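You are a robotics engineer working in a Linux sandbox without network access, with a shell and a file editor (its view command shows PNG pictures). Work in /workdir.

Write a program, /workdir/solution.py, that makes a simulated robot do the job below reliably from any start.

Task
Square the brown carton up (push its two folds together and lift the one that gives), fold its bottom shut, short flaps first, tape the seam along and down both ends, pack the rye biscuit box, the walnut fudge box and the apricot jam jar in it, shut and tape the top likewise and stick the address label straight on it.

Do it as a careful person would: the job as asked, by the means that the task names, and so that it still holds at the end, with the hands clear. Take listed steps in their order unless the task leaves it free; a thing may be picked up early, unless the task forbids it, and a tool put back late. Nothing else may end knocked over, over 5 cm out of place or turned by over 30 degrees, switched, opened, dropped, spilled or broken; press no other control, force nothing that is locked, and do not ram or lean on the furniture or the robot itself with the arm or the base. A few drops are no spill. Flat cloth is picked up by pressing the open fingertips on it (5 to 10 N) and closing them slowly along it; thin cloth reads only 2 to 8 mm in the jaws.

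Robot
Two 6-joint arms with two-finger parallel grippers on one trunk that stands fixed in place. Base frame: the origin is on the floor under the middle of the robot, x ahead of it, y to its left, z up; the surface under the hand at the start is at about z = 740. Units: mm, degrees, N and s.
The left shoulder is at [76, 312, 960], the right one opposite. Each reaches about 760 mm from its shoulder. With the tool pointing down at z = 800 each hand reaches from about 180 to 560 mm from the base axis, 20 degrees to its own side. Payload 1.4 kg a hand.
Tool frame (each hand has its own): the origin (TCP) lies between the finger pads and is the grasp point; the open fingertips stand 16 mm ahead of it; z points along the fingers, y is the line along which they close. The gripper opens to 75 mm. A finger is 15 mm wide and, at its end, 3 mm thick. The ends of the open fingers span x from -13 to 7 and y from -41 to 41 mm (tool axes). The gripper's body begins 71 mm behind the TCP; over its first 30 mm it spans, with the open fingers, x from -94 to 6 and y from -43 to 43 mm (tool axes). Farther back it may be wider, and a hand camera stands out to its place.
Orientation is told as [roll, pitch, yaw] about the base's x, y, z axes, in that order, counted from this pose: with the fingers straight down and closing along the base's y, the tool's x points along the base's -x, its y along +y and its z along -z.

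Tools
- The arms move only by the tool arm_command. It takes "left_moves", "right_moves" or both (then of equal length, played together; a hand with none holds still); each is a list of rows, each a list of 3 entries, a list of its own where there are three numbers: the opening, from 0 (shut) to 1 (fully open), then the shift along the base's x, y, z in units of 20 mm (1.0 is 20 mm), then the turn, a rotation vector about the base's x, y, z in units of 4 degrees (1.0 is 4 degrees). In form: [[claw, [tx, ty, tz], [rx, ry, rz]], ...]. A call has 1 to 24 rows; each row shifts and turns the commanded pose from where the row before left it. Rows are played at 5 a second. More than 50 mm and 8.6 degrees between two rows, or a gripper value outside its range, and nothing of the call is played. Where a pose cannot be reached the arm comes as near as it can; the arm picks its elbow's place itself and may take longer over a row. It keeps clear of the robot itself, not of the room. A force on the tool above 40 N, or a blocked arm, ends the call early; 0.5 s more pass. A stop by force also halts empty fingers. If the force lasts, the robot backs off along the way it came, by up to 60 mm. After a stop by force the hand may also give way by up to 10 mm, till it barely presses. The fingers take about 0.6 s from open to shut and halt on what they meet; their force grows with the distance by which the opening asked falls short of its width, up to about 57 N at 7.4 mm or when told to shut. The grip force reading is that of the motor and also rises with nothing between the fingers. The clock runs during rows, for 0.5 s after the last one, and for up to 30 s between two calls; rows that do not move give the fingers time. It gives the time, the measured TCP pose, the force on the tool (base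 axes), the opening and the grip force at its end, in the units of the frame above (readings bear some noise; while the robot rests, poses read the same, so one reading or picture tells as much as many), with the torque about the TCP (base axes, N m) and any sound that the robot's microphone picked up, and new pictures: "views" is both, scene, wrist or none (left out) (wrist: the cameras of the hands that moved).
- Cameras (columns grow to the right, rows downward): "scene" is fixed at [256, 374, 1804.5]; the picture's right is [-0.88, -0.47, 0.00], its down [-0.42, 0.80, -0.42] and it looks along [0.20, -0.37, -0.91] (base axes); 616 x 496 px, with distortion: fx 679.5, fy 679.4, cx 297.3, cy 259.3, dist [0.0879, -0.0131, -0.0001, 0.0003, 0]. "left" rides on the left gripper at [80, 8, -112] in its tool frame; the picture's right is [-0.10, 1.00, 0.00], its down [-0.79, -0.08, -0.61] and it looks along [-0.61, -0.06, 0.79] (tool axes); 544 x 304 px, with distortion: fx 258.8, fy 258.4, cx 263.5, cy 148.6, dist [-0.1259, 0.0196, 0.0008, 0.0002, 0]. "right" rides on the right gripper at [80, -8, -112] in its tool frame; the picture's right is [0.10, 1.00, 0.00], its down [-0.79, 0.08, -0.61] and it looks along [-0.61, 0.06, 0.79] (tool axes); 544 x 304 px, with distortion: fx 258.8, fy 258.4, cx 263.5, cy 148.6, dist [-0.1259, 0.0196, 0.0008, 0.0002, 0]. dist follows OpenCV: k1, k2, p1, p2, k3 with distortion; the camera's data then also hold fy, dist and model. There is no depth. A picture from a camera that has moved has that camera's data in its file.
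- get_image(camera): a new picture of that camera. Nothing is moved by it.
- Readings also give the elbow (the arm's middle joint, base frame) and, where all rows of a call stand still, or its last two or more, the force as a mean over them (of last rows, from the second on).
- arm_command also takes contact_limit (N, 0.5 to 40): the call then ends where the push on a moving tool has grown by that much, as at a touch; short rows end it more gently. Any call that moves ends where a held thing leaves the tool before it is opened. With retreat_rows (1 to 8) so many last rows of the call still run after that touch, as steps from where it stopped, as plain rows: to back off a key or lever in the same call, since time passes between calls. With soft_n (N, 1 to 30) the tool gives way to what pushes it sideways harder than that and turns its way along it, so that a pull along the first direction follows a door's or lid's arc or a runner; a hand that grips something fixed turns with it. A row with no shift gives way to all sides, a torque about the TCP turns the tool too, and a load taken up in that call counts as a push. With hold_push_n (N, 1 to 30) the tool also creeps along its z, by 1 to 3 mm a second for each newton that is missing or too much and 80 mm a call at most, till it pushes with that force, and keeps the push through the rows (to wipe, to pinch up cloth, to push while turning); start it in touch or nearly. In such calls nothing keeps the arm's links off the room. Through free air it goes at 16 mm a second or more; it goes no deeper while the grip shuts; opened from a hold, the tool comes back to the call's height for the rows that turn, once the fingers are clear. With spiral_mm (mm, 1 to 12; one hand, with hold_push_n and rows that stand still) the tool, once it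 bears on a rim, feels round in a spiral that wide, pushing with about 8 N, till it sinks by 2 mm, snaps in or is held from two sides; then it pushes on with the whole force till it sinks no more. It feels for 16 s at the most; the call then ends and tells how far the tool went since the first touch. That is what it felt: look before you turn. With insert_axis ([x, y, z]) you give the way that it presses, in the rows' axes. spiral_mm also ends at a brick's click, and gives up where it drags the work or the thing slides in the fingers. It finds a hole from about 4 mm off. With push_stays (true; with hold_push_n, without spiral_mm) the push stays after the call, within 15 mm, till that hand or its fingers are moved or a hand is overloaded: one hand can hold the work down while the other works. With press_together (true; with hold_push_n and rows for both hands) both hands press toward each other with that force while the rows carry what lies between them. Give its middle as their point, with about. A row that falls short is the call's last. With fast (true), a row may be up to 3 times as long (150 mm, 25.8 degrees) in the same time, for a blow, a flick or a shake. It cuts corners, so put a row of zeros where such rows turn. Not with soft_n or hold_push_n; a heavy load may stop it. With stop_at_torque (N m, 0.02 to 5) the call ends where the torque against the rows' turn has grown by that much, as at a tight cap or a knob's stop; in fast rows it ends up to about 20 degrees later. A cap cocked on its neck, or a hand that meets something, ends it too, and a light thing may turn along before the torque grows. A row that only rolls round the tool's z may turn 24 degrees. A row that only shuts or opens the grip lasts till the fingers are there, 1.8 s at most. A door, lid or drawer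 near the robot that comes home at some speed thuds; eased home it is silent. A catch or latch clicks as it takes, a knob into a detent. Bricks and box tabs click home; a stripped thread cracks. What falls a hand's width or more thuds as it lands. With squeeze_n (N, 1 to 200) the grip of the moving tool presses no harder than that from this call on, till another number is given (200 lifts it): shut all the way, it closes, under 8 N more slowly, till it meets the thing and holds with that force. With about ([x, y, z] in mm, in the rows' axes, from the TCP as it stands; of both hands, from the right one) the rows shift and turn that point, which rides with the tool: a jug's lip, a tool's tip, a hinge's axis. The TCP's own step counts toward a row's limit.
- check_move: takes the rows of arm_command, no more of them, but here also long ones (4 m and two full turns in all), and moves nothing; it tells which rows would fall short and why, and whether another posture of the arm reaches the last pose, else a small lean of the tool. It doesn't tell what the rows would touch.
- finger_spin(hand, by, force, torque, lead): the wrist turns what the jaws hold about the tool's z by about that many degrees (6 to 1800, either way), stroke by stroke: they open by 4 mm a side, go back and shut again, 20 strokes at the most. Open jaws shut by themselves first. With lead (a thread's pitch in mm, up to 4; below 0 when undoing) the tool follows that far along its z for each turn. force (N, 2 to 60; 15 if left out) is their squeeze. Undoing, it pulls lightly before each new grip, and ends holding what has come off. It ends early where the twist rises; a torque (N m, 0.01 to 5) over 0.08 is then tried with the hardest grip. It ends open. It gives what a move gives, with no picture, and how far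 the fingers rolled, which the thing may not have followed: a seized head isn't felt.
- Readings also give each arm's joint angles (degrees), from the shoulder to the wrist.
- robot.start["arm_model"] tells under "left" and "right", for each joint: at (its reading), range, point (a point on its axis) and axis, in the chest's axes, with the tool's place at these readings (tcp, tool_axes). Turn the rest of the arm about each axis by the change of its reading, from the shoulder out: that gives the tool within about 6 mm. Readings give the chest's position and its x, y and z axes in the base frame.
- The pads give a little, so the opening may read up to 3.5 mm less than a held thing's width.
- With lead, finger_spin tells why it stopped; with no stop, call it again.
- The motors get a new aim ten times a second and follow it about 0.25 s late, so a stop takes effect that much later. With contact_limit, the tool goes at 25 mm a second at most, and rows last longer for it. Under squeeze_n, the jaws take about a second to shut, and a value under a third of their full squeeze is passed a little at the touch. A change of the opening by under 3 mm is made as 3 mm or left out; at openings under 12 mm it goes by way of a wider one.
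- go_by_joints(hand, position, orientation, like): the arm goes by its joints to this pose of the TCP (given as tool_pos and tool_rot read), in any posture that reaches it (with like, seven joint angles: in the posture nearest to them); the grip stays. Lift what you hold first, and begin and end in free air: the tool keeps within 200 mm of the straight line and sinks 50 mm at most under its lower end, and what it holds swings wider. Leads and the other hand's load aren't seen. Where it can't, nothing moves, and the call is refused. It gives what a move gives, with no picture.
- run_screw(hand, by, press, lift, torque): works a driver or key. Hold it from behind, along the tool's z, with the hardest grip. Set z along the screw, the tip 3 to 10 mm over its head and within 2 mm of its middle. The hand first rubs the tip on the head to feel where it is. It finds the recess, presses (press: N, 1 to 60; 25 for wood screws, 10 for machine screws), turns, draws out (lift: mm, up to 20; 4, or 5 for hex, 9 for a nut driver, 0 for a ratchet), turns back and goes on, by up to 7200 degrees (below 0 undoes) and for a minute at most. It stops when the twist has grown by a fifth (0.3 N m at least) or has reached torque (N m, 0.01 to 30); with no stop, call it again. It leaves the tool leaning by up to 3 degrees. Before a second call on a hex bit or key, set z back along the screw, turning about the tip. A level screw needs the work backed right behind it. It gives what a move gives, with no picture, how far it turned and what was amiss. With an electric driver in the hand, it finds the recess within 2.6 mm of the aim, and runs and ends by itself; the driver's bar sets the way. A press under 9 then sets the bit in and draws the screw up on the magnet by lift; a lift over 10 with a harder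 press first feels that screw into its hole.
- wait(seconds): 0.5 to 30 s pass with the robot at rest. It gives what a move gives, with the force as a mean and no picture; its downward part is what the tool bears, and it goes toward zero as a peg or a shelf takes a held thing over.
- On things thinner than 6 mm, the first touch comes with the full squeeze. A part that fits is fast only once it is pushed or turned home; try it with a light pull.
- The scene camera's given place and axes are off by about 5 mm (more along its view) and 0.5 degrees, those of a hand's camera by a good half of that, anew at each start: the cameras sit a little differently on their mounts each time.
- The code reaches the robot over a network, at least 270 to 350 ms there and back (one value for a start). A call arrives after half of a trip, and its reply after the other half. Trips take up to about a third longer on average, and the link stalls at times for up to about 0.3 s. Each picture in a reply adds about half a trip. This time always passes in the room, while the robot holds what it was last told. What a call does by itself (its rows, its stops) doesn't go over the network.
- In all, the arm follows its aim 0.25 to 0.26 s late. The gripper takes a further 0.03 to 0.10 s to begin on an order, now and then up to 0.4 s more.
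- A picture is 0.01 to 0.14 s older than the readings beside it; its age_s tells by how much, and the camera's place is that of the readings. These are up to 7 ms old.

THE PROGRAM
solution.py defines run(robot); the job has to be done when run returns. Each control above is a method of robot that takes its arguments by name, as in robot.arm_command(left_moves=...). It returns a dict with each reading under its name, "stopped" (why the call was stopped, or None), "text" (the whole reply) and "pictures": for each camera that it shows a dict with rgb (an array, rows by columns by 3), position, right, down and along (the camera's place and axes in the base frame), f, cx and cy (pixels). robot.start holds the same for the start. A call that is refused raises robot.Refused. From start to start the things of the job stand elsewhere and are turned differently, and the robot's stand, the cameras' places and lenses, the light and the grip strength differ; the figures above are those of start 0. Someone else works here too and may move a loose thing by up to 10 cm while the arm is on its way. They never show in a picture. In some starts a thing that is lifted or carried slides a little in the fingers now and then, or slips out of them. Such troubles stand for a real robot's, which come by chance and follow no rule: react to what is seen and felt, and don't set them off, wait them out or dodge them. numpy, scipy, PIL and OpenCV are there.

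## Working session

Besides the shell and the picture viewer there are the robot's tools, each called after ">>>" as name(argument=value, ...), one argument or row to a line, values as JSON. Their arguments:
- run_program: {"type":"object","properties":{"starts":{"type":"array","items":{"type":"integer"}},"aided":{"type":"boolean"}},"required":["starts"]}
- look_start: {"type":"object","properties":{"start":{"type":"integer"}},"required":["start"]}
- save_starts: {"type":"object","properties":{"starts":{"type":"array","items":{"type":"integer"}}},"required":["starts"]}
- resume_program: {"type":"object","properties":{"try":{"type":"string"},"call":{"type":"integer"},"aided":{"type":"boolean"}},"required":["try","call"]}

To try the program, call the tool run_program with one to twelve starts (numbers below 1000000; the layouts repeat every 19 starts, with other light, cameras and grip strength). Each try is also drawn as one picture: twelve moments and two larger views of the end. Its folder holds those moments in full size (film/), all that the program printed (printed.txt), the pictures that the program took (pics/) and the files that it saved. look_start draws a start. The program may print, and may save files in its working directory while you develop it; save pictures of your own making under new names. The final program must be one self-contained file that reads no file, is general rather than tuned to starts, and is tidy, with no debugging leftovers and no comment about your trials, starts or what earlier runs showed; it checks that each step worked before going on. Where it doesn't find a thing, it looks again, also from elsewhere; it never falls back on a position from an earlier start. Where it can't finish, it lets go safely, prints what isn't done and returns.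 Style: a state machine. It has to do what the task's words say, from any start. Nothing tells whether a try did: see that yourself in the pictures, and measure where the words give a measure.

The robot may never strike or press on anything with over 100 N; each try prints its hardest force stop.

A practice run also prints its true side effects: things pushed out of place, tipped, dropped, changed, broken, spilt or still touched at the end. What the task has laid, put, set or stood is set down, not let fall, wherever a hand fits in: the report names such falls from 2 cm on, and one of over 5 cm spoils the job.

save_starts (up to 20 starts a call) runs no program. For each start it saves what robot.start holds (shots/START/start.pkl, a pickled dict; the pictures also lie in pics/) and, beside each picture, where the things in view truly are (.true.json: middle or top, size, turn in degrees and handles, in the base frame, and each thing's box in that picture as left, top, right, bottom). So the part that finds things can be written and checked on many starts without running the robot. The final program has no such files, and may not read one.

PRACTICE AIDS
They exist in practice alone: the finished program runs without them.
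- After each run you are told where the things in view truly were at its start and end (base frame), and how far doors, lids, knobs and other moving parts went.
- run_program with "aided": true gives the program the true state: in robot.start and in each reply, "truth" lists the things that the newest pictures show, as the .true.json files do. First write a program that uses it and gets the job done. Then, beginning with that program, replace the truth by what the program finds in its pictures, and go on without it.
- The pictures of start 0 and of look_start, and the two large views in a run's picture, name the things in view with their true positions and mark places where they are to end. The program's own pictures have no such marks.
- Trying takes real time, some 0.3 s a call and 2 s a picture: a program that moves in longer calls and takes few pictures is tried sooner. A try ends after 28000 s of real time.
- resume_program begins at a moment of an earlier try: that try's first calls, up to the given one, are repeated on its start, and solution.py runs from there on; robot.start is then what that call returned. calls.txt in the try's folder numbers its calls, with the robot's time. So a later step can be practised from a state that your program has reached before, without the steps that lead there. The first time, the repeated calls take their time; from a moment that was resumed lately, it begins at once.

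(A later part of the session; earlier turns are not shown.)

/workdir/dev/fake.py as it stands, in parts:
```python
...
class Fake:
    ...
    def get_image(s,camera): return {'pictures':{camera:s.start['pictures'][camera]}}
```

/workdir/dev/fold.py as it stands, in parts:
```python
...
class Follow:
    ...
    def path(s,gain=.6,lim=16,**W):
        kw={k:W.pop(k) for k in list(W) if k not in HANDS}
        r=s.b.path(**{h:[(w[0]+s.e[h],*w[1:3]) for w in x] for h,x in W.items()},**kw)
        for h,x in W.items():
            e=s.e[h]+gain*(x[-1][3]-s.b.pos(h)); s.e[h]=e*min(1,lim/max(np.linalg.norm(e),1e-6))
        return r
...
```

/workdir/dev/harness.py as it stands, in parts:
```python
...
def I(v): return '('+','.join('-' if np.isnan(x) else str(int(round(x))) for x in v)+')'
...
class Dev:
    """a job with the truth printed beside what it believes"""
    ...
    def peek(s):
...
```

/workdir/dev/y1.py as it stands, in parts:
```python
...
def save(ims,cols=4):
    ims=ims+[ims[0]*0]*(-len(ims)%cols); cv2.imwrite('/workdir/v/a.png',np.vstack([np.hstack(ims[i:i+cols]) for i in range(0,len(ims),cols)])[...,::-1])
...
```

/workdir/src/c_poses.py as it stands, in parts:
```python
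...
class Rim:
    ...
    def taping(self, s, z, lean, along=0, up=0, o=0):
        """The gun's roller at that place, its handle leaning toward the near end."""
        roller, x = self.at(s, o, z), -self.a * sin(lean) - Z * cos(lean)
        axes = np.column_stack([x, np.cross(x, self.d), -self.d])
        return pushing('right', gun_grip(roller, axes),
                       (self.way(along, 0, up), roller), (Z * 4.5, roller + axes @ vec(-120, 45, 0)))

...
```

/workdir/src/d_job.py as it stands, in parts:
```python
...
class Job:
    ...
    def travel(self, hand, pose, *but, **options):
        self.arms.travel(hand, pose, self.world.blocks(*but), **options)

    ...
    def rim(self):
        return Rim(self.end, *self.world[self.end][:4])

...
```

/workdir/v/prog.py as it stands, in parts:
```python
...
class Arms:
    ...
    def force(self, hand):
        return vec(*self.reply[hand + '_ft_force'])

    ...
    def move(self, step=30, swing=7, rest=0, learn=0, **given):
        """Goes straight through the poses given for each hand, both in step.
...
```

View /workdir/runs/118_start7/film.png

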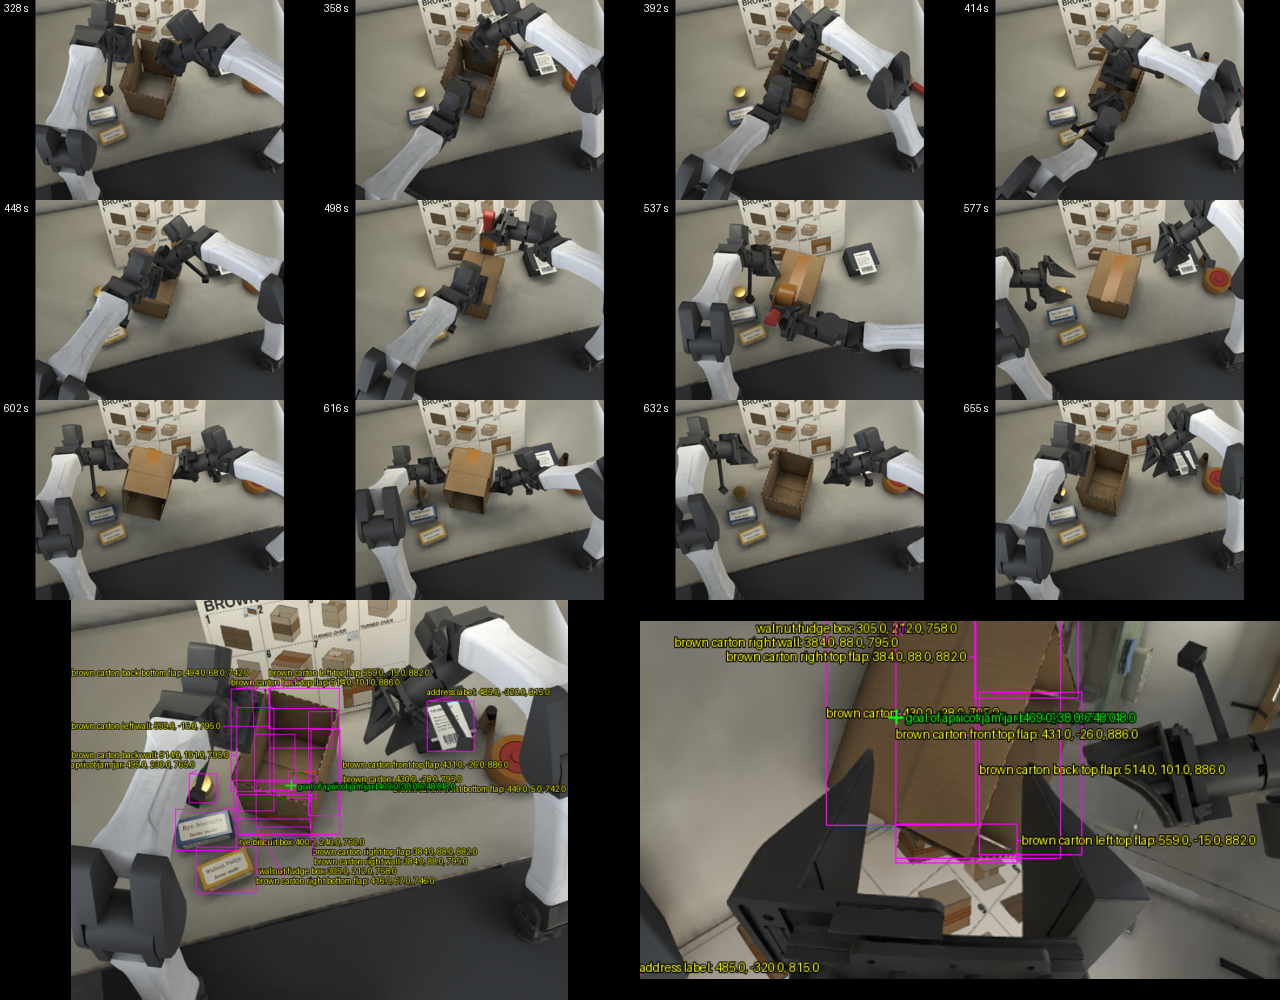

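```bash
cd /workdir; awk '$1>200' runs/118_start7/log.txt | cut -c1-190
```

```text
202 fold_long t448 |l (86,19,69) e(2,0,-2) F(-1,1,1) g60  ## box(-6,2,0,2,90,90,33,90)
204 fold_long t453 |l (89,4,13) e(-32,0,21) F(4,1,20) g60  ## box(-6,2,0,2,90,90,88,90)
206 fold_long t456 |r (-8,-30,91) e(0,-1,-1) F(-2,4,0) g0  ## box(-6,-1,0,2,90,90,90,90)
208 fetch_gun t461 |r (-174,-414,5) e(0,1,0) F(-3,1,0) g75 
212 fetch_gun t469 |r (-180,-476,-85) e(1,-1,-2) F(-1,1,0) g53 
213 fetch_gun t470 |r (-182,-477,-116) e(0,-2,0) F(2,0,1) g53 
214 fetch_gun t473 |r (-181,-475,-158) e(0,-2,0) F(0,0,1) g53 
215 fetch_gun t474 |r (-181,-475,-158) e(0,-2,0) F(0,0,1) g53 
216 fetch_gun t476 |r (-183,-475,-158) e(-2,-2,0) F(1,0,2) g22 
217 fetch_gun t479 |r (-180,-479,-14) e(1,-6,-6) F(0,0,-5) g22 
219 tape t488 |r (-136,3,219) e(2,-5,-19) F(3,-4,-6) g22  ## box(-6,-1,0,2,90,90,90,90) roller(-138,-6,34) off(8,5,4)
221 tape t490 |r (-130,5,169) e(3,-5,-18) F(0,-1,-2) g22  ## box(-6,-1,0,2,90,90,90,90) roller(-132,-4,-16) off(8,6,5)
223 tape t492 |r (-124,5,128) e(4,-6,-18) F(1,-1,-2) g22  ## box(-6,-1,0,2,90,90,90,90) roller(-127,-6,-57) off(8,6,7)
225 tape t498 |r (-108,7,124) e(-35,0,3) F(-8,-1,-5) g22  ## box(-6,-1,0,2,90,90,90,90) roller(-118,-3,-60) off(10,17,7)
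227 tape t502 |r (-108,9,153) e(-17,-2,-11) F(-3,0,-7) g22 rip ## box(-6,-1,0,2,90,90,90,90) roller(-117,2,-33) off(11,12,7)
230 tape t509 |r (-32,9,195) e(-6,5,22) F(-3,2,6) g22 rip ## box(-7,-2,0,2,90,90,90,90) roller(-18,7,13) off(5,11,5)
232 tape t514 |l (22,67,58) e(1,3,-2) F(5,-1,-2) g0  ## box(-6,-1,0,2,90,90,90,90) roller(-16,7,13) off(5,10,4)
234 tape t518 |l (26,66,12) e(-7,-8,18) F(4,1,14) g0  ## box(-7,-2,0,2,90,90,90,90) roller(-15,8,13) off(4,9,4)
238 tape t532 |r (248,6,63) e(15,1,-11) F(4,-1,-2) g22  ## box(-8,-2,1,2,90,90,90,90) roller(115,6,-60) off(10,1,0)
240 tape t536 |r (179,8,122) e(13,-1,-11) F(5,0,-5) g22 snap ## box(-9,-2,1,2,90,90,90,90) roller(122,11,-53) off(9,1,1)
242 tape t540 |r (182,7,235) e(0,-3,-21) F(-1,1,-5) g22  ## box(-8,-3,1,2,90,90,90,90) roller(154,6,50) off(11,5,1)
244 tape t543 |l (35,115,64) e(2,1,-1) F(4,-2,-2) g0  ## box(-5,8,2,2,90,90,90,90) roller(153,-3,50) off(11,3,2)
246 put_gun_d t548 |l (418,363,30) e(2,2,-3) F(-1,3,0) g75 
248 put_gun_d t556 |r (-179,-483,-52) e(1,-7,-4) F(3,2,-4) g22 
249 put_gun_d t558 |r (-180,-478,-134) e(2,-9,-4) F(1,0,-3) g22 
250 put_gun_d t560 |r (-184,-471,-157) e(-1,-4,-1) F(1,-1,-1) g22 
251 put_gun_d t562 |r (-182,-478,-158) e(-2,-2,0) F(0,2,0) g22 
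252 put_gun_d t564 |r (-183,-478,-158) e(-2,-2,0) F(0,0,0) g53 
253 put_gun_d t566 |r (-181,-476,-69) e(-1,0,-1) F(0,0,-1) g53 
254 check_sea t572 |r (-47,-143,98) e(0,-1,-1) F(0,0,1) g75 
256 check_sea t576 |l (127,124,89) e(1,0,-3) F(3,-3,0) g75 
259 turn_over t582 |l (50,134,25) e(2,1,-2) F(0,0,-2) g0  ## swing 180 side 76 at(-3,-76,869)
261 turn_over t587 |r (44,-140,16) e(1,0,0) F(-2,-1,0) g0  ## swing 180 side 76 at(-3,-76,869)
263 turn_over t590 |l (48,117,-52) e(2,2,-1) F(0,1,2) g0 |r (43,-122,-63) e(0,-1,1) F(0,0,1) g0  ## swing 180 side 76 at(-3,-76,869)
265 turn_over t594 |l (54,84,-52) e(-12,25,-17) F(-1,13,0) g0 |r (38,-92,-58) e(10,-22,-21) F(-1,-12,-2) g0  ## swing -180 side 76 at(-3,-76,869)
267 turn_over t599 |l (53,84,32) e(-12,25,-19) F(0,14,-1) g0 |r (37,-92,22) e(7,-20,-25) F(-1,-13,-3) g0  ## swing -104 side 60 at(-3,-76,885)
269 turn_over t601 |l (10,103,35) e(-11,25,-17) F(5,8,0) g0 |r (-7,-73,24) e(3,-22,-21) F(3,-15,-2) g0  ## box(35,-108,134,2,90,90,90,90)
271 turn_over t605 |l (-19,102,-23) e(-11,26,-14) F(6,12,2) g0 |r (-36,-72,-34) e(4,-20,-20) F(2,-14,1) g0  ## box(-125,-50,-86,2,90,90,90,90)
273 turn_over t609 |l (-25,140,-28) e(2,2,-3) F(5,-3,0) g0 |r (-31,-104,-41) e(-2,-1,-1) F(-1,2,-1) g0  ## box(-125,-52,-86,2,90,90,90,90)
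275 turn_over t611 |l (12,138,-73) e(3,3,-4) F(-3,2,-1) g0 |r (7,-102,-80) e(-1,-2,3) F(1,-1,1) g0  ## box(-125,-52,-86,2,90,90,90,90)
277 turn_over t615 |l (16,104,-67) e(-13,28,-17) F(0,13,0) g0 |r (5,-71,-77) e(10,-22,-21) F(2,-15,0) g0  ## box(-128,-45,-86,2,90,90,90,90)
279 turn_over t619 |l (17,104,-11) e(-11,27,-20) F(-2,14,-1) g0 |r (3,-71,-23) e(7,-22,-24) F(0,-13,-3) g0  ## swing 47 side -82 at(-3,-76,849)
281 turn_over t621 |l (39,103,-9) e(-11,26,-18) F(-2,14,0) g0 |r (24,-72,-24) e(7,-24,-26) F(-5,-10,-1) g0  ## swing 8 side -81 at(-3,-76,837)
283 turn_over t625 |l (8,108,-69) e(-13,32,-14) F(5,15,5) g0 |r (3,-65,-71) e(15,-17,-9) F(3,-21,9) g0  ## swing -1 side -77 at(-3,-76,795)
285 turn_over t628 |l (4,140,-73) e(2,3,-2) F(3,-2,1) g0 |r (1,-102,-89) e(0,-1,0) F(-2,3,-1) g0  ## swing -1 side -77 at(-3,-76,795)
287 turn_over t631 |l (5,153,44) e(4,1,-7) F(0,0,-2) g0 |r (2,-118,32) e(1,-2,-2) F(-1,1,-2) g0  ## swing -1 side -77 at(-3,-76,795)
289 place_car t636 |r (-47,-143,100) e(0,-1,0) F(2,-1,-1) g75 
291 place_car t639 |l (127,125,94) e(4,2,-4) F(2,-2,-1) g75 
294 place_car t645 |l (45,75,115) e(5,1,-4) F(-4,0,0) g45 
295 place_car t647 |l (7,76,66) e(5,2,-2) F(3,0,0) g45 
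296 place_car t649 |l (5,75,65) e(4,2,-1) F(0,-1,2) g3 
297 place_car t650 |l (-10,98,65) e(5,0,-2) F(5,-2,1) g3 
298 place_car t652 |l (-11,100,65) e(4,0,-1) F(-2,1,4) g3 
299 place_car t653 |l (-10,100,64) e(5,1,-2) F(0,0,1) g38 
300 place_car t655 |l (24,103,117) e(4,3,-4) F(-3,1,0) g38 
```

```bash
cd /workdir; ls runs/118_start7/film runs/118_start7/pics | head -40; cat dev/film.py; cat runs/118_start7/calls.txt | sed -n 222,232p
```

```text
runs/118_start7/film:
00_328s.png
01_358s.png
02_392s.png
03_414s.png
04_448s.png
05_498s.png
06_537s.png
07_577s.png
08_602s.png
09_616s.png
10_632s.png
11_655s.png

runs/118_start7/pics:
158_scene.json
158_scene.png
159_right.json
159_right.png
161_scene.json
161_scene.png
162_left.json
162_left.png
163_scene.json
163_scene.png
165_scene.json
165_scene.png
167_scene.json
167_scene.png
169_scene.json
169_scene.png
171_scene.json
171_scene.png
173_scene.json
173_scene.png
175_scene.json
175_scene.png
177_scene.json
177_scene.png
179_scene.json
import sys,glob
from PIL import Image
ims=[]
for a in sys.argv[1:]:
    r,ks=a.split(':')
    for k in ks.split(','):
        ims.append(Image.open(sorted(glob.glob(f'/workdir/runs/{r}/film/*'))[int(k)]).crop((70,0,570,400)))
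c=min(len(ims),3); o=Image.new('RGB',(500*c,400*-(-len(ims)//c)))
for i,m in enumerate(ims): o.paste(m,(500*(i%c),400*(i//c)))
o.save('/workdir/v/a.png')
222 490.2 s get_image
223 492.5 s arm_command
224 492.8 s get_image
225 497.5 s arm_command
226 497.8 s get_image
227 502.1 s arm_command
228 502.5 s get_image
229 508.4 s arm_command
230 509.4 s arm_command
231 509.8 s get_image
232 514.5 s arm_command
```

```bash
cd /workdir; ls runs/118_start7/pics | grep png | tr '\n' ' ' | cut -c1-2000; cat > dev/crop.py <<'EOF'
import sys,glob
from PIL import Image
# usage: crop.py run file:x0,y0,x1,y1:scale ...
run=sys.argv[1]; ims=[]
for a in sys.argv[2:]:
    f,*r=a.split(':'); p=glob.glob(f'/workdir/runs/{run}/*/{f}*.png')[0]; m=Image.open(p).convert('RGB')
    if r and r[0]: m=m.crop(tuple(map(int,r[0].split(','))))
    k=float(r[1]) if len(r)>1 else 1
    ims.append(m.resize((int(m.width*k),int(m.height*k)),Image.LANCZOS))
W=1500; x=y=h=0; pos=[]
for m in ims:
    if x+m.width>W: x=0; y+=h; h=0
    pos.append((x,y)); x+=m.width; h=max(h,m.height)
o=Image.new('RGB',(max(p[0]+m.width for p,m in zip(pos,ims)),y+h))
for p,m in zip(pos,ims): o.paste(m,p)
o.save('/workdir/v/a.png')
EOF
python dev/crop.py 118_start7 07_577:200,100,420,330:2 08_602:200,100,420,330:2 09_616:200,100,420,330:2
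```

```text
158_scene.png 159_right.png 161_scene.png 162_left.png 163_scene.png 165_scene.png 167_scene.png 169_scene.png 171_scene.png 173_scene.png 175_scene.png 177_scene.png 179_scene.png 181_scene.png 183_scene.png 185_scene.png 187_scene.png 189_scene.png 191_scene.png 193_scene.png 195_scene.png 197_scene.png 199_scene.png 201_scene.png 203_scene.png 204_scene.png 205_left.png 207_scene.png 209_scene.png 211_scene.png 213_scene.png 215_scene.png 217_scene.png 219_scene.png 221_scene.png 223_scene.png 225_scene.png 227_scene.png 229_scene.png 231_scene.png 233_scene.png 234_scene.png 235_left.png 237_scene.png 239_scene.png 241_scene.png 243_right.png 244_scene.png 255_scene.png 257_scene.png 259_scene.png 261_scene.png 263_scene.png 266_scene.png 268_scene.png 270_scene.png 274_scene.png 276_scene.png 278_scene.png 280_scene.png 291_right.png 293_left.png 294_scene.png 296_scene.png 298_scene.png 300_scene.png 302_scene.png 304_scene.png 306_scene.png 308_scene.png 310_scene.png 312_scene.png 314_scene.png 316_scene.png 318_scene.png 320_scene.png 322_scene.png 324_scene.png 326_right.png 328_left.png 329_scene.png 
```

View /workdir/v/a.png

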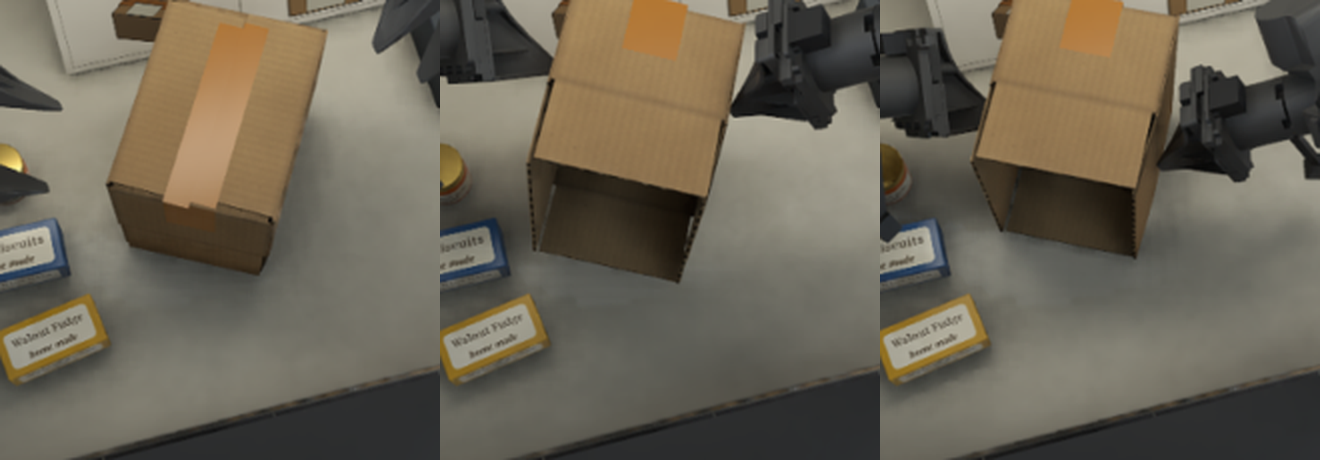

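```bash
cd /workdir; cat > solution.py <<'EOF'
import sys; sys.path.insert(0,'/workdir/dev')
from harness import *
from PIL import Image
def run(robot):
    D=Dev(robot,spy=('tape',)); j=D.j; P=D.P; arms=j.arms; rim=j.rim()
    def along(steps,**o): arms.move(right=[rim.taping(*s) for s in steps],**o)
    j.travel('right', rim.taping(-140, 40, 12))
    along([(-134, -10, 12)], step=12, learn=.9)
    along([(-128, -50, 12)], step=8, learn=.7)
    T=[np.r_[t,0,0][:5] for t in P.TAPE_START]
    k=0
    for a,b in zip([T[0]]+T[:5],T[:6]):
        for f in ((1,) if a is b else (.5,1)):
            st=a+(b-a)*f; arms.heard=''; along([st],step=4); print(k,st,arms.heard,D.peek())
            for c in ('right','left'): Image.fromarray(D.r.get_image(camera=c)['pictures'][c]['rgb']).save(f'{c}{k:02d}.png')
            k+=1
EOF
```

```text
(no output)
```

>>> resume_program(
  try="118_start7",
  call=217,
  aided=true,
)

```text
start 7: the program ran to its end; ended at 541 s after 62 calls; force stops 0; side effects: parcel back bottom is still touched; parcel front bottom is still touched; parcel gun is still touched; picture: runs/119_start7/film.png
truly, at the start (base frame, mm): brown carton middle [359.0, 25.0, 742.0], turned -90.0 degrees; rye biscuit box middle [400.0, 240.0, 760.0], turned -90.0 degrees; brown carton inside top [312.0, 25.0, 818.0], turned -90.0 degrees; walnut fudge box middle [305.0, 212.0, 758.0], turned -80.0 degrees; apricot jam jar middle [495.0, 230.0, 765.0], turned -90.0 degrees; address label middle [485.0, -320.0, 815.0], turned -90.0 degrees; brown carton back wall middle [359.0, -125.0, 751.0], turned to 178.0 degrees (shut 90.0, open 0.0); brown carton back bottom flap middle [268.0, -125.0, 751.0], turned to 0.0 degrees (shut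 90.0, open 0.0); brown carton back top flap middle [451.0, -125.0, 751.0], turned to 0.0 degrees (shut 90.0, open 0.0); brown carton front bottom flap middle [268.0, 25.0, 742.0], turned to 0.0 degrees (shut 90.0, open 0.0); brown carton left wall middle [359.0, 50.0, 748.0], turned to 2.0 degrees (shut 90.0, open 0.0); brown carton left bottom flap middle [272.0, 50.0, 748.0], turned to 0.0 degrees (shut 90.0, open 0.0); brown carton left top flap middle [447.0, 50.0, 748.0], turned to 0.0 degrees (shut 90.0, open 0.0); brown carton front top flap middle [451.0, 25.0, 742.0], turned to 0.0 degrees (shut 90.0, open 0.0); label feeder middle [515.0, -320.0, 777.0], turned -90.0 degrees; red tape gun middle [386.0, -455.0, 769.0], turned 0.0 degrees
truly, at the end (base frame, mm): brown carton middle [403.0, -77.0, 868.0], turned -32.0 degrees; rye biscuit box middle [400.0, 240.0, 760.0], turned -90.0 degrees; brown carton inside top [443.0, -11.0, 916.0], turned -32.0 degrees; walnut fudge box middle [305.0, 212.0, 758.0], turned -80.0 degrees; apricot jam jar middle [495.0, 230.0, 765.0], turned -90.0 degrees; address label middle [485.0, -320.0, 815.0], turned -90.0 degrees; brown carton left bottom flap middle [387.0, 25.0, 918.0], turned to 90.0 degrees (shut 90.0, open 0.0); red tape gun middle [540.0, -69.0, 1080.0], turned 16.0 degrees; brown carton left wall middle [354.0, 44.0, 869.0], turned to 92.4 degrees (shut 90.0, open 0.0); brown carton back bottom flap middle [458.0, 25.0, 922.0], turned to 90.3 degrees (shut 90.0, open 0.0); brown carton front bottom flap middle [423.0, -44.0, 921.0], turned to 90.3 degrees (shut 90.0, open 0.0); brown carton back wall middle [478.0, 57.0, 869.0], turned to 87.6 degrees (shut 90.0, open 0.0); brown carton right bottom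 flap middle [494.0, -45.0, 918.0], turned to 90.0 degrees (shut 90.0, open 0.0); brown carton left top flap middle [354.0, 44.0, 781.0], turned to 0.9 degrees (shut 90.0, open 0.0); parcel leaflet middle [705.0, -70.0, 873.0], turned -90.0 degrees; label feeder middle [515.0, -320.0, 777.0], turned -90.0 degrees
truly, parts that move: brown carton back wall turns from 90 (shut) to 0 (open) degrees: 178 at the start, 87.6 to 178 on the way, 87.6 at the end; brown carton back bottom flap turns from 90 (shut) to 0 (open) degrees: 0 at the start, -7 to 90.3 on the way, 90.3 at the end; brown carton back top flap turns from 90 (shut) to 0 (open) degrees: 0 at the start, -1.2 to 3.4 on the way, -1.2 at the end; brown carton front bottom flap turns from 90 (shut) to 0 (open) degrees: 0 at the start, -9.5 to 90.3 on the way, 90.3 at the end; brown carton left wall turns from 90 (shut) to 0 (open) degrees: 2 at the start, 2 to 92.4 on the way, 92.4 at the end; brown carton left bottom flap turns from 90 (shut) to 0 (open) degrees: 0 at the start, -1.3 to 112.6 on the way, 90 at the end; brown carton left top flap turns from 90 (shut) to 0 (open) degrees: 0 at the start, 0 to 1.1 on the way, 0.9 at the end; brown carton front top flap turns from 90 (shut) to 0 (open) degrees: 0 at the start, 0 to 9 on the way, 7.4 at the end
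0 [-116  -50   12   10    0]   ## box(-6,-1,0,2,90,90,90,90) roller(-115,3,-61) off(10,15,0)
1 [-116.   -37.5   12.     8.     1. ] heard: rip  ## box(-6,-2,0,2,90,90,90,90) roller(-118,6,-49) off(11,15,-1)
2 [-116  -25   12    6    2] heard: rip  ## box(-6,-1,0,2,90,90,90,90) roller(-116,9,-32) off(11,13,-2)
3 [-116.   -12.5   12.     5.5    2. ]   ## box(-6,-1,0,2,90,90,90,90) roller(-116,10,-19) off(11,12,-2)
4 [-116    0   12    5    2]   ## box(-6,-1,0,2,90,90,90,90) roller(-114,10,-6) off(10,11,-1)
5 [-114.    12.5   11.     3.5    1.5]   ## box(-7,-2,0,2,90,90,90,90) roller(-108,13,9) off(10,9,-4)
6 [-112   25   10    2    1]   ## box(-7,-2,0,2,90,90,90,90) roller(-100,11,16) off(10,8,-5)
7 [-103.5   26.5    9.     2.     0.5]   ## box(-7,-2,0,2,90,90,90,90) roller(-91,7,16) off(10,7,-3)
8 [-95  28   8   2   0]   ## box(-7,-2,0,2,90,90,90,90) roller(-79,7,16) off(9,7,-6)
   [270] ['heard: snap, rip']
9 [-90.   21.5   7.    2.   -3. ] heard: snap, rip  ## box(-7,-2,0,2,90,90,90,90) roller(-77,9,13) off(8,8,-5)
10 [-85  15   6   2  -6]   ## box(-7,-2,0,2,90,90,90,90) roller(-76,11,13) off(6,9,-4)
```

```bash
cd /workdir; mkdir -p runs/119_start7/x; mv runs/119_start7/{right,left}*.png runs/119_start7/x/; python dev/crop.py 119_start7 right02::0.9 right04::0.9 right06::0.9 right08::0.9 right09::0.9 right10::0.9 left06::0.9 left08::0.9 left10::0.9
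```

```text
(no output)
```

View /workdir/v/a.png

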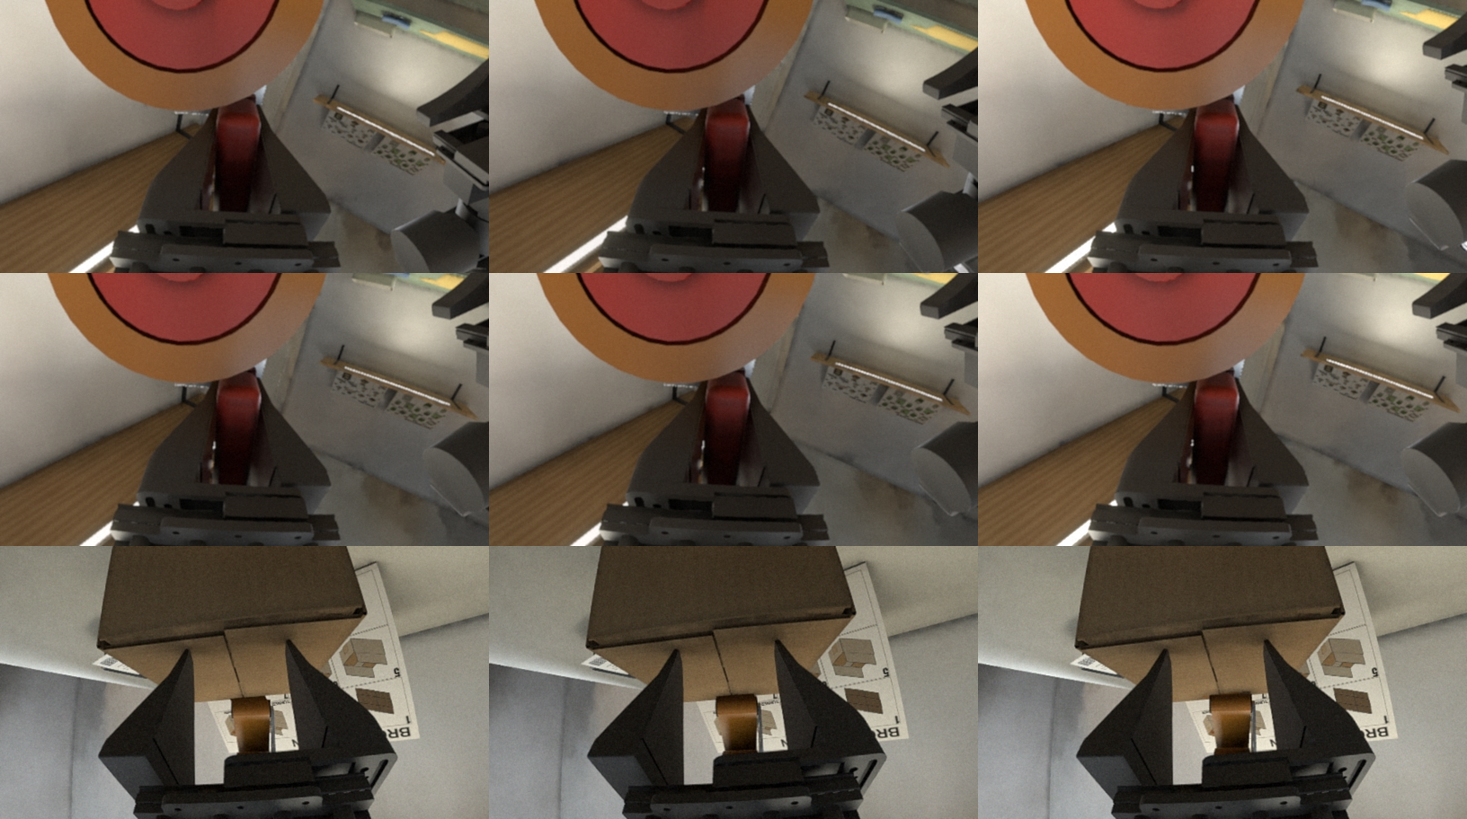

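```bash
cd /workdir; cat > solution.py <<'EOF'
import sys; sys.path.insert(0,'/workdir/dev')
from harness import *
from PIL import Image
def run(robot):
    D=Dev(robot,spy=('tape',)); j=D.j; P=D.P; arms=j.arms; rim=j.rim()
    def along(steps,**o): arms.move(right=[rim.taping(*s) for s in steps],**o)
    j.travel('right', rim.taping(-140, 40, 12))
    along([(-134, -10, 12)], step=12, learn=.9)
    along([(-128, -50, 12)], step=8, learn=.7)
    T=[(-116,-50,12,10,0),(-116,-35,12,10,2),(-116,-20,12,10,2),(-116,-5,12,10,2),(-116,8,12,10,2),(-113,16,11,9,-2),(-107,22,10,6,-5),(-98,24,9,4,-7),(-85,24,7,2,-8),(-65,24,5,2,-8),(-45,24,5,2,-6),(-25,24,5,2,-4),(-5,24,5,2,-2)]
    for k,st in enumerate(T):
        arms.heard=''; along([st],step=4); print(k,st,arms.heard,D.peek(),I(arms.force('right')@rim.axes))
    Image.fromarray(D.r.get_image(camera='scene')['pictures']['scene']['rgb']).save(f'end.png')
EOF
```

```text
(no output)
```

>>> resume_program(
  try="118_start7",
  call=217,
  aided=true,
)

```text
start 7: the program ran to its end; ended at 532 s after 47 calls; force stops 0; side effects: parcel back bottom is still touched; parcel front bottom is still touched; parcel gun is still touched; picture: runs/120_start7/film.png
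truly, at the start (base frame, mm): brown carton middle [359.0, 25.0, 742.0], turned -90.0 degrees; rye biscuit box middle [400.0, 240.0, 760.0], turned -90.0 degrees; brown carton inside top [312.0, 25.0, 818.0], turned -90.0 degrees; walnut fudge box middle [305.0, 212.0, 758.0], turned -80.0 degrees; apricot jam jar middle [495.0, 230.0, 765.0], turned -90.0 degrees; address label middle [485.0, -320.0, 815.0], turned -90.0 degrees; brown carton back wall middle [359.0, -125.0, 751.0], turned to 178.0 degrees (shut 90.0, open 0.0); brown carton back bottom flap middle [268.0, -125.0, 751.0], turned to 0.0 degrees (shut 90.0, open 0.0); brown carton back top flap middle [451.0, -125.0, 751.0], turned to 0.0 degrees (shut 90.0, open 0.0); brown carton front bottom flap middle [268.0, 25.0, 742.0], turned to 0.0 degrees (shut 90.0, open 0.0); brown carton left wall middle [359.0, 50.0, 748.0], turned to 2.0 degrees (shut 90.0, open 0.0); brown carton left bottom flap middle [272.0, 50.0, 748.0], turned to 0.0 degrees (shut 90.0, open 0.0); brown carton left top flap middle [447.0, 50.0, 748.0], turned to 0.0 degrees (shut 90.0, open 0.0); brown carton front top flap middle [451.0, 25.0, 742.0], turned to 0.0 degrees (shut 90.0, open 0.0); label feeder middle [515.0, -320.0, 777.0], turned -90.0 degrees; red tape gun middle [386.0, -455.0, 769.0], turned 0.0 degrees
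truly, at the end (base frame, mm): brown carton middle [402.0, -77.0, 868.0], turned -32.0 degrees; rye biscuit box middle [400.0, 240.0, 760.0], turned -90.0 degrees; brown carton inside top [442.0, -12.0, 916.0], turned -32.0 degrees; walnut fudge box middle [305.0, 212.0, 758.0], turned -80.0 degrees; apricot jam jar middle [495.0, 230.0, 765.0], turned -90.0 degrees; address label middle [485.0, -320.0, 815.0], turned -90.0 degrees; brown carton left bottom flap middle [386.0, 25.0, 918.0], turned to 90.0 degrees (shut 90.0, open 0.0); red tape gun middle [475.0, -26.0, 1079.0], turned 34.0 degrees; brown carton left wall middle [353.0, 44.0, 869.0], turned to 92.4 degrees (shut 90.0, open 0.0); brown carton back bottom flap middle [457.0, 24.0, 922.0], turned to 90.3 degrees (shut 90.0, open 0.0); brown carton front bottom flap middle [422.0, -45.0, 921.0], turned to 90.3 degrees (shut 90.0, open 0.0); brown carton back wall middle [477.0, 57.0, 869.0], turned to 87.6 degrees (shut 90.0, open 0.0); brown carton right bottom flap middle [493.0, -45.0, 918.0], turned to 90.0 degrees (shut 90.0, open 0.0); brown carton left top flap middle [354.0, 44.0, 781.0], turned to 0.9 degrees (shut 90.0, open 0.0); parcel leaflet middle [705.0, -70.0, 873.0], turned -90.0 degrees; label feeder middle [515.0, -320.0, 777.0], turned -90.0 degrees
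truly, parts that move: brown carton back wall turns from 90 (shut) to 0 (open) degrees: 178 at the start, 87.6 to 178 on the way, 87.6 at the end; brown carton back bottom flap turns from 90 (shut) to 0 (open) degrees: 0 at the start, 0 to 90.3 on the way, 90.3 at the end; brown carton back top flap turns from 90 (shut) to 0 (open) degrees: 0 at the start, 0 to 0 on the way, 0 at the end; brown carton front bottom flap turns from 90 (shut) to 0 (open) degrees: 0 at the start, 0 to 90.3 on the way, 90.3 at the end; brown carton left wall turns from 90 (shut) to 0 (open) degrees: 2 at the start, 2 to 92.4 on the way, 92.4 at the end; brown carton left bottom flap turns from 90 (shut) to 0 (open) degrees: 0 at the start, 0 to 90 on the way, 90 at the end; brown carton left top flap turns from 90 (shut) to 0 (open) degrees: 0 at the start, 0 to 0.9 on the way, 0.9 at the end; brown carton front top flap turns from 90 (shut) to 0 (open) degrees: 0 at the start, 0 to 0 on the way, 0 at the end
0 (-116, -50, 12, 10, 0)   ## box(-6,-1,0,2,90,90,90,90) roller(-115,12,-61) off(10,16,-8) (-10,0,-3)
1 (-116, -35, 12, 10, 2) heard: rip  ## box(-6,-2,0,2,90,90,90,90) roller(-115,15,-45) off(11,15,-8) (-9,1,-6)
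2 (-116, -20, 12, 10, 2)   ## box(-5,-2,0,2,90,90,90,90) roller(-114,17,-31) off(12,13,-8) (-8,0,-6)
3 (-116, -5, 12, 10, 2)   ## box(-3,-2,0,2,90,90,90,90) roller(-114,17,-15) off(11,14,-8) (-6,-2,-7)
4 (-116, 8, 12, 10, 2)   ## box(-2,-3,0,2,90,90,90,90) roller(-115,17,-2) off(11,15,-8) (-5,-2,-6)
5 (-113, 16, 11, 9, -2) heard: rip  ## box(-2,-2,0,2,90,90,90,90) roller(-114,12,1) off(11,15,-8) (-4,-1,-6)
6 (-107, 22, 10, 6, -5)   ## box(-2,-3,0,2,90,90,90,90) roller(-114,6,-2) off(11,14,-8) (-6,0,-5)
7 (-98, 24, 9, 4, -7)   ## box(-2,-3,0,2,90,90,90,90) roller(-117,4,-4) off(12,15,-9) (-8,3,-3)
8 (-85, 24, 7, 2, -8)   ## box(-4,-3,0,2,90,90,90,90) roller(-115,2,-5) off(12,14,-10) (-9,4,-3)
9 (-65, 24, 5, 2, -8)   ## box(-2,-3,0,2,90,90,90,90) roller(-116,1,-3) off(11,15,-10) (-11,3,-2)
10 (-45, 24, 5, 2, -6)   ## box(1,-2,0,2,90,90,90,90) roller(-115,3,4) off(12,16,-10) (-11,3,-3)
11 (-25, 24, 5, 2, -4) heard: rip  ## box(-6,-3,0,2,90,90,90,90) roller(-21,18,14) off(8,7,-13) (-1,0,1)
   [261] ['heard: snap']
12 (-5, 24, 5, 2, -2) heard: snap  ## box(-6,-3,0,2,90,90,90,90) roller(7,15,14) off(9,6,-10) (-2,2,0)
```

```bash
cd /workdir; python dev/crop.py 118_start7 329_scene:220,190,400,340:3 328_left::1.2 293_left::1.2 291_right::1.2
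```

```text
(no output)
```

View /workdir/v/a.png

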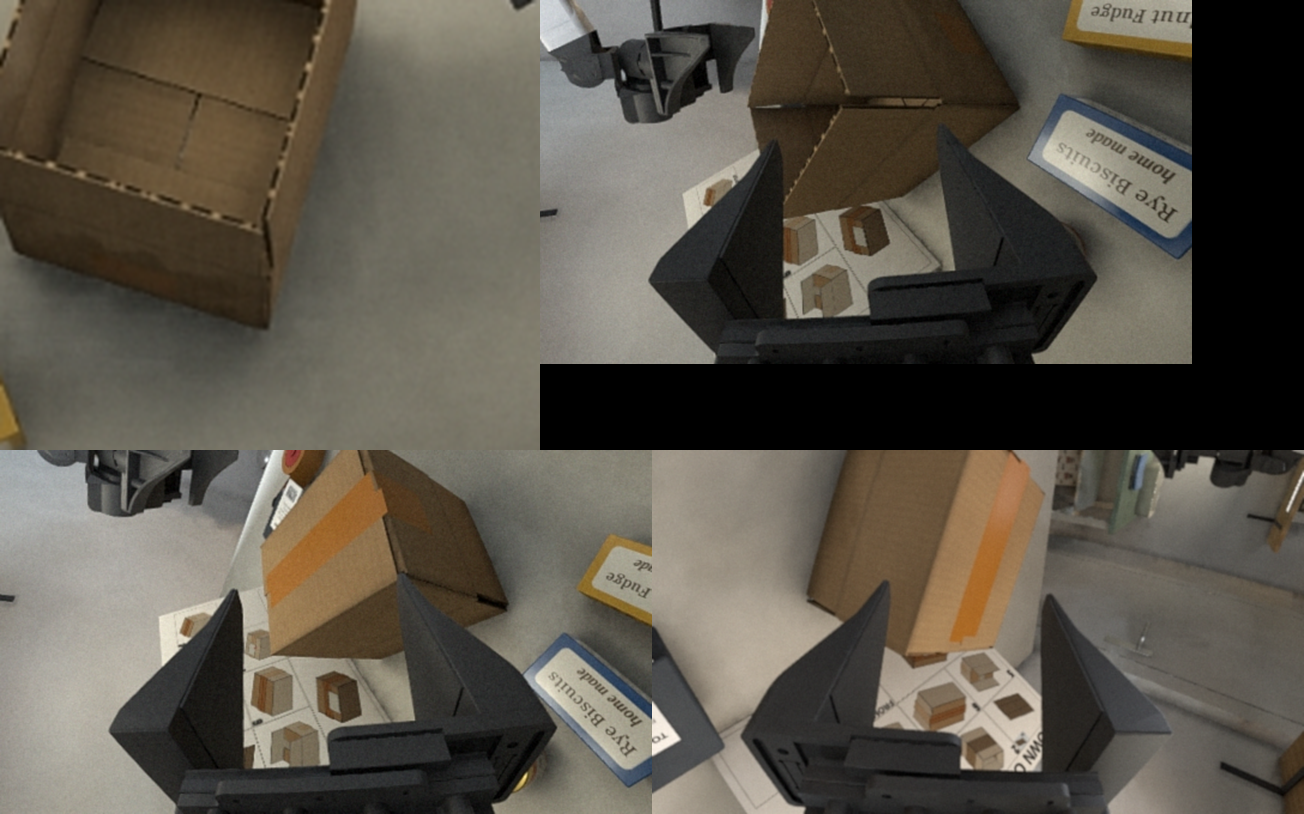

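```bash
cd /workdir; python dev/crop.py 119_start7 left05:200,110,380,260:3 left06:200,110,380,260:3 00_:220,0,480,200:2 ; ls runs/119_start7/film; grep -n "GUN\b" -r src | head
```

```text
00_328s.png
01_389s.png
02_456s.png
03_490s.png
04_498s.png
05_507s.png
06_511s.png
07_519s.png
08_523s.png
09_530s.png
10_535s.png
11_541s.png
src/b_eyes.py:223:GUN = drum((38, 8, 2), 54, 49, 'roll') + [block((-83, -17, 0), (138, 21, 28), 'red')]
src/b_eyes.py:288:    'gun': standing(moved(GUN, Z * 29, np.eye(3))),
```

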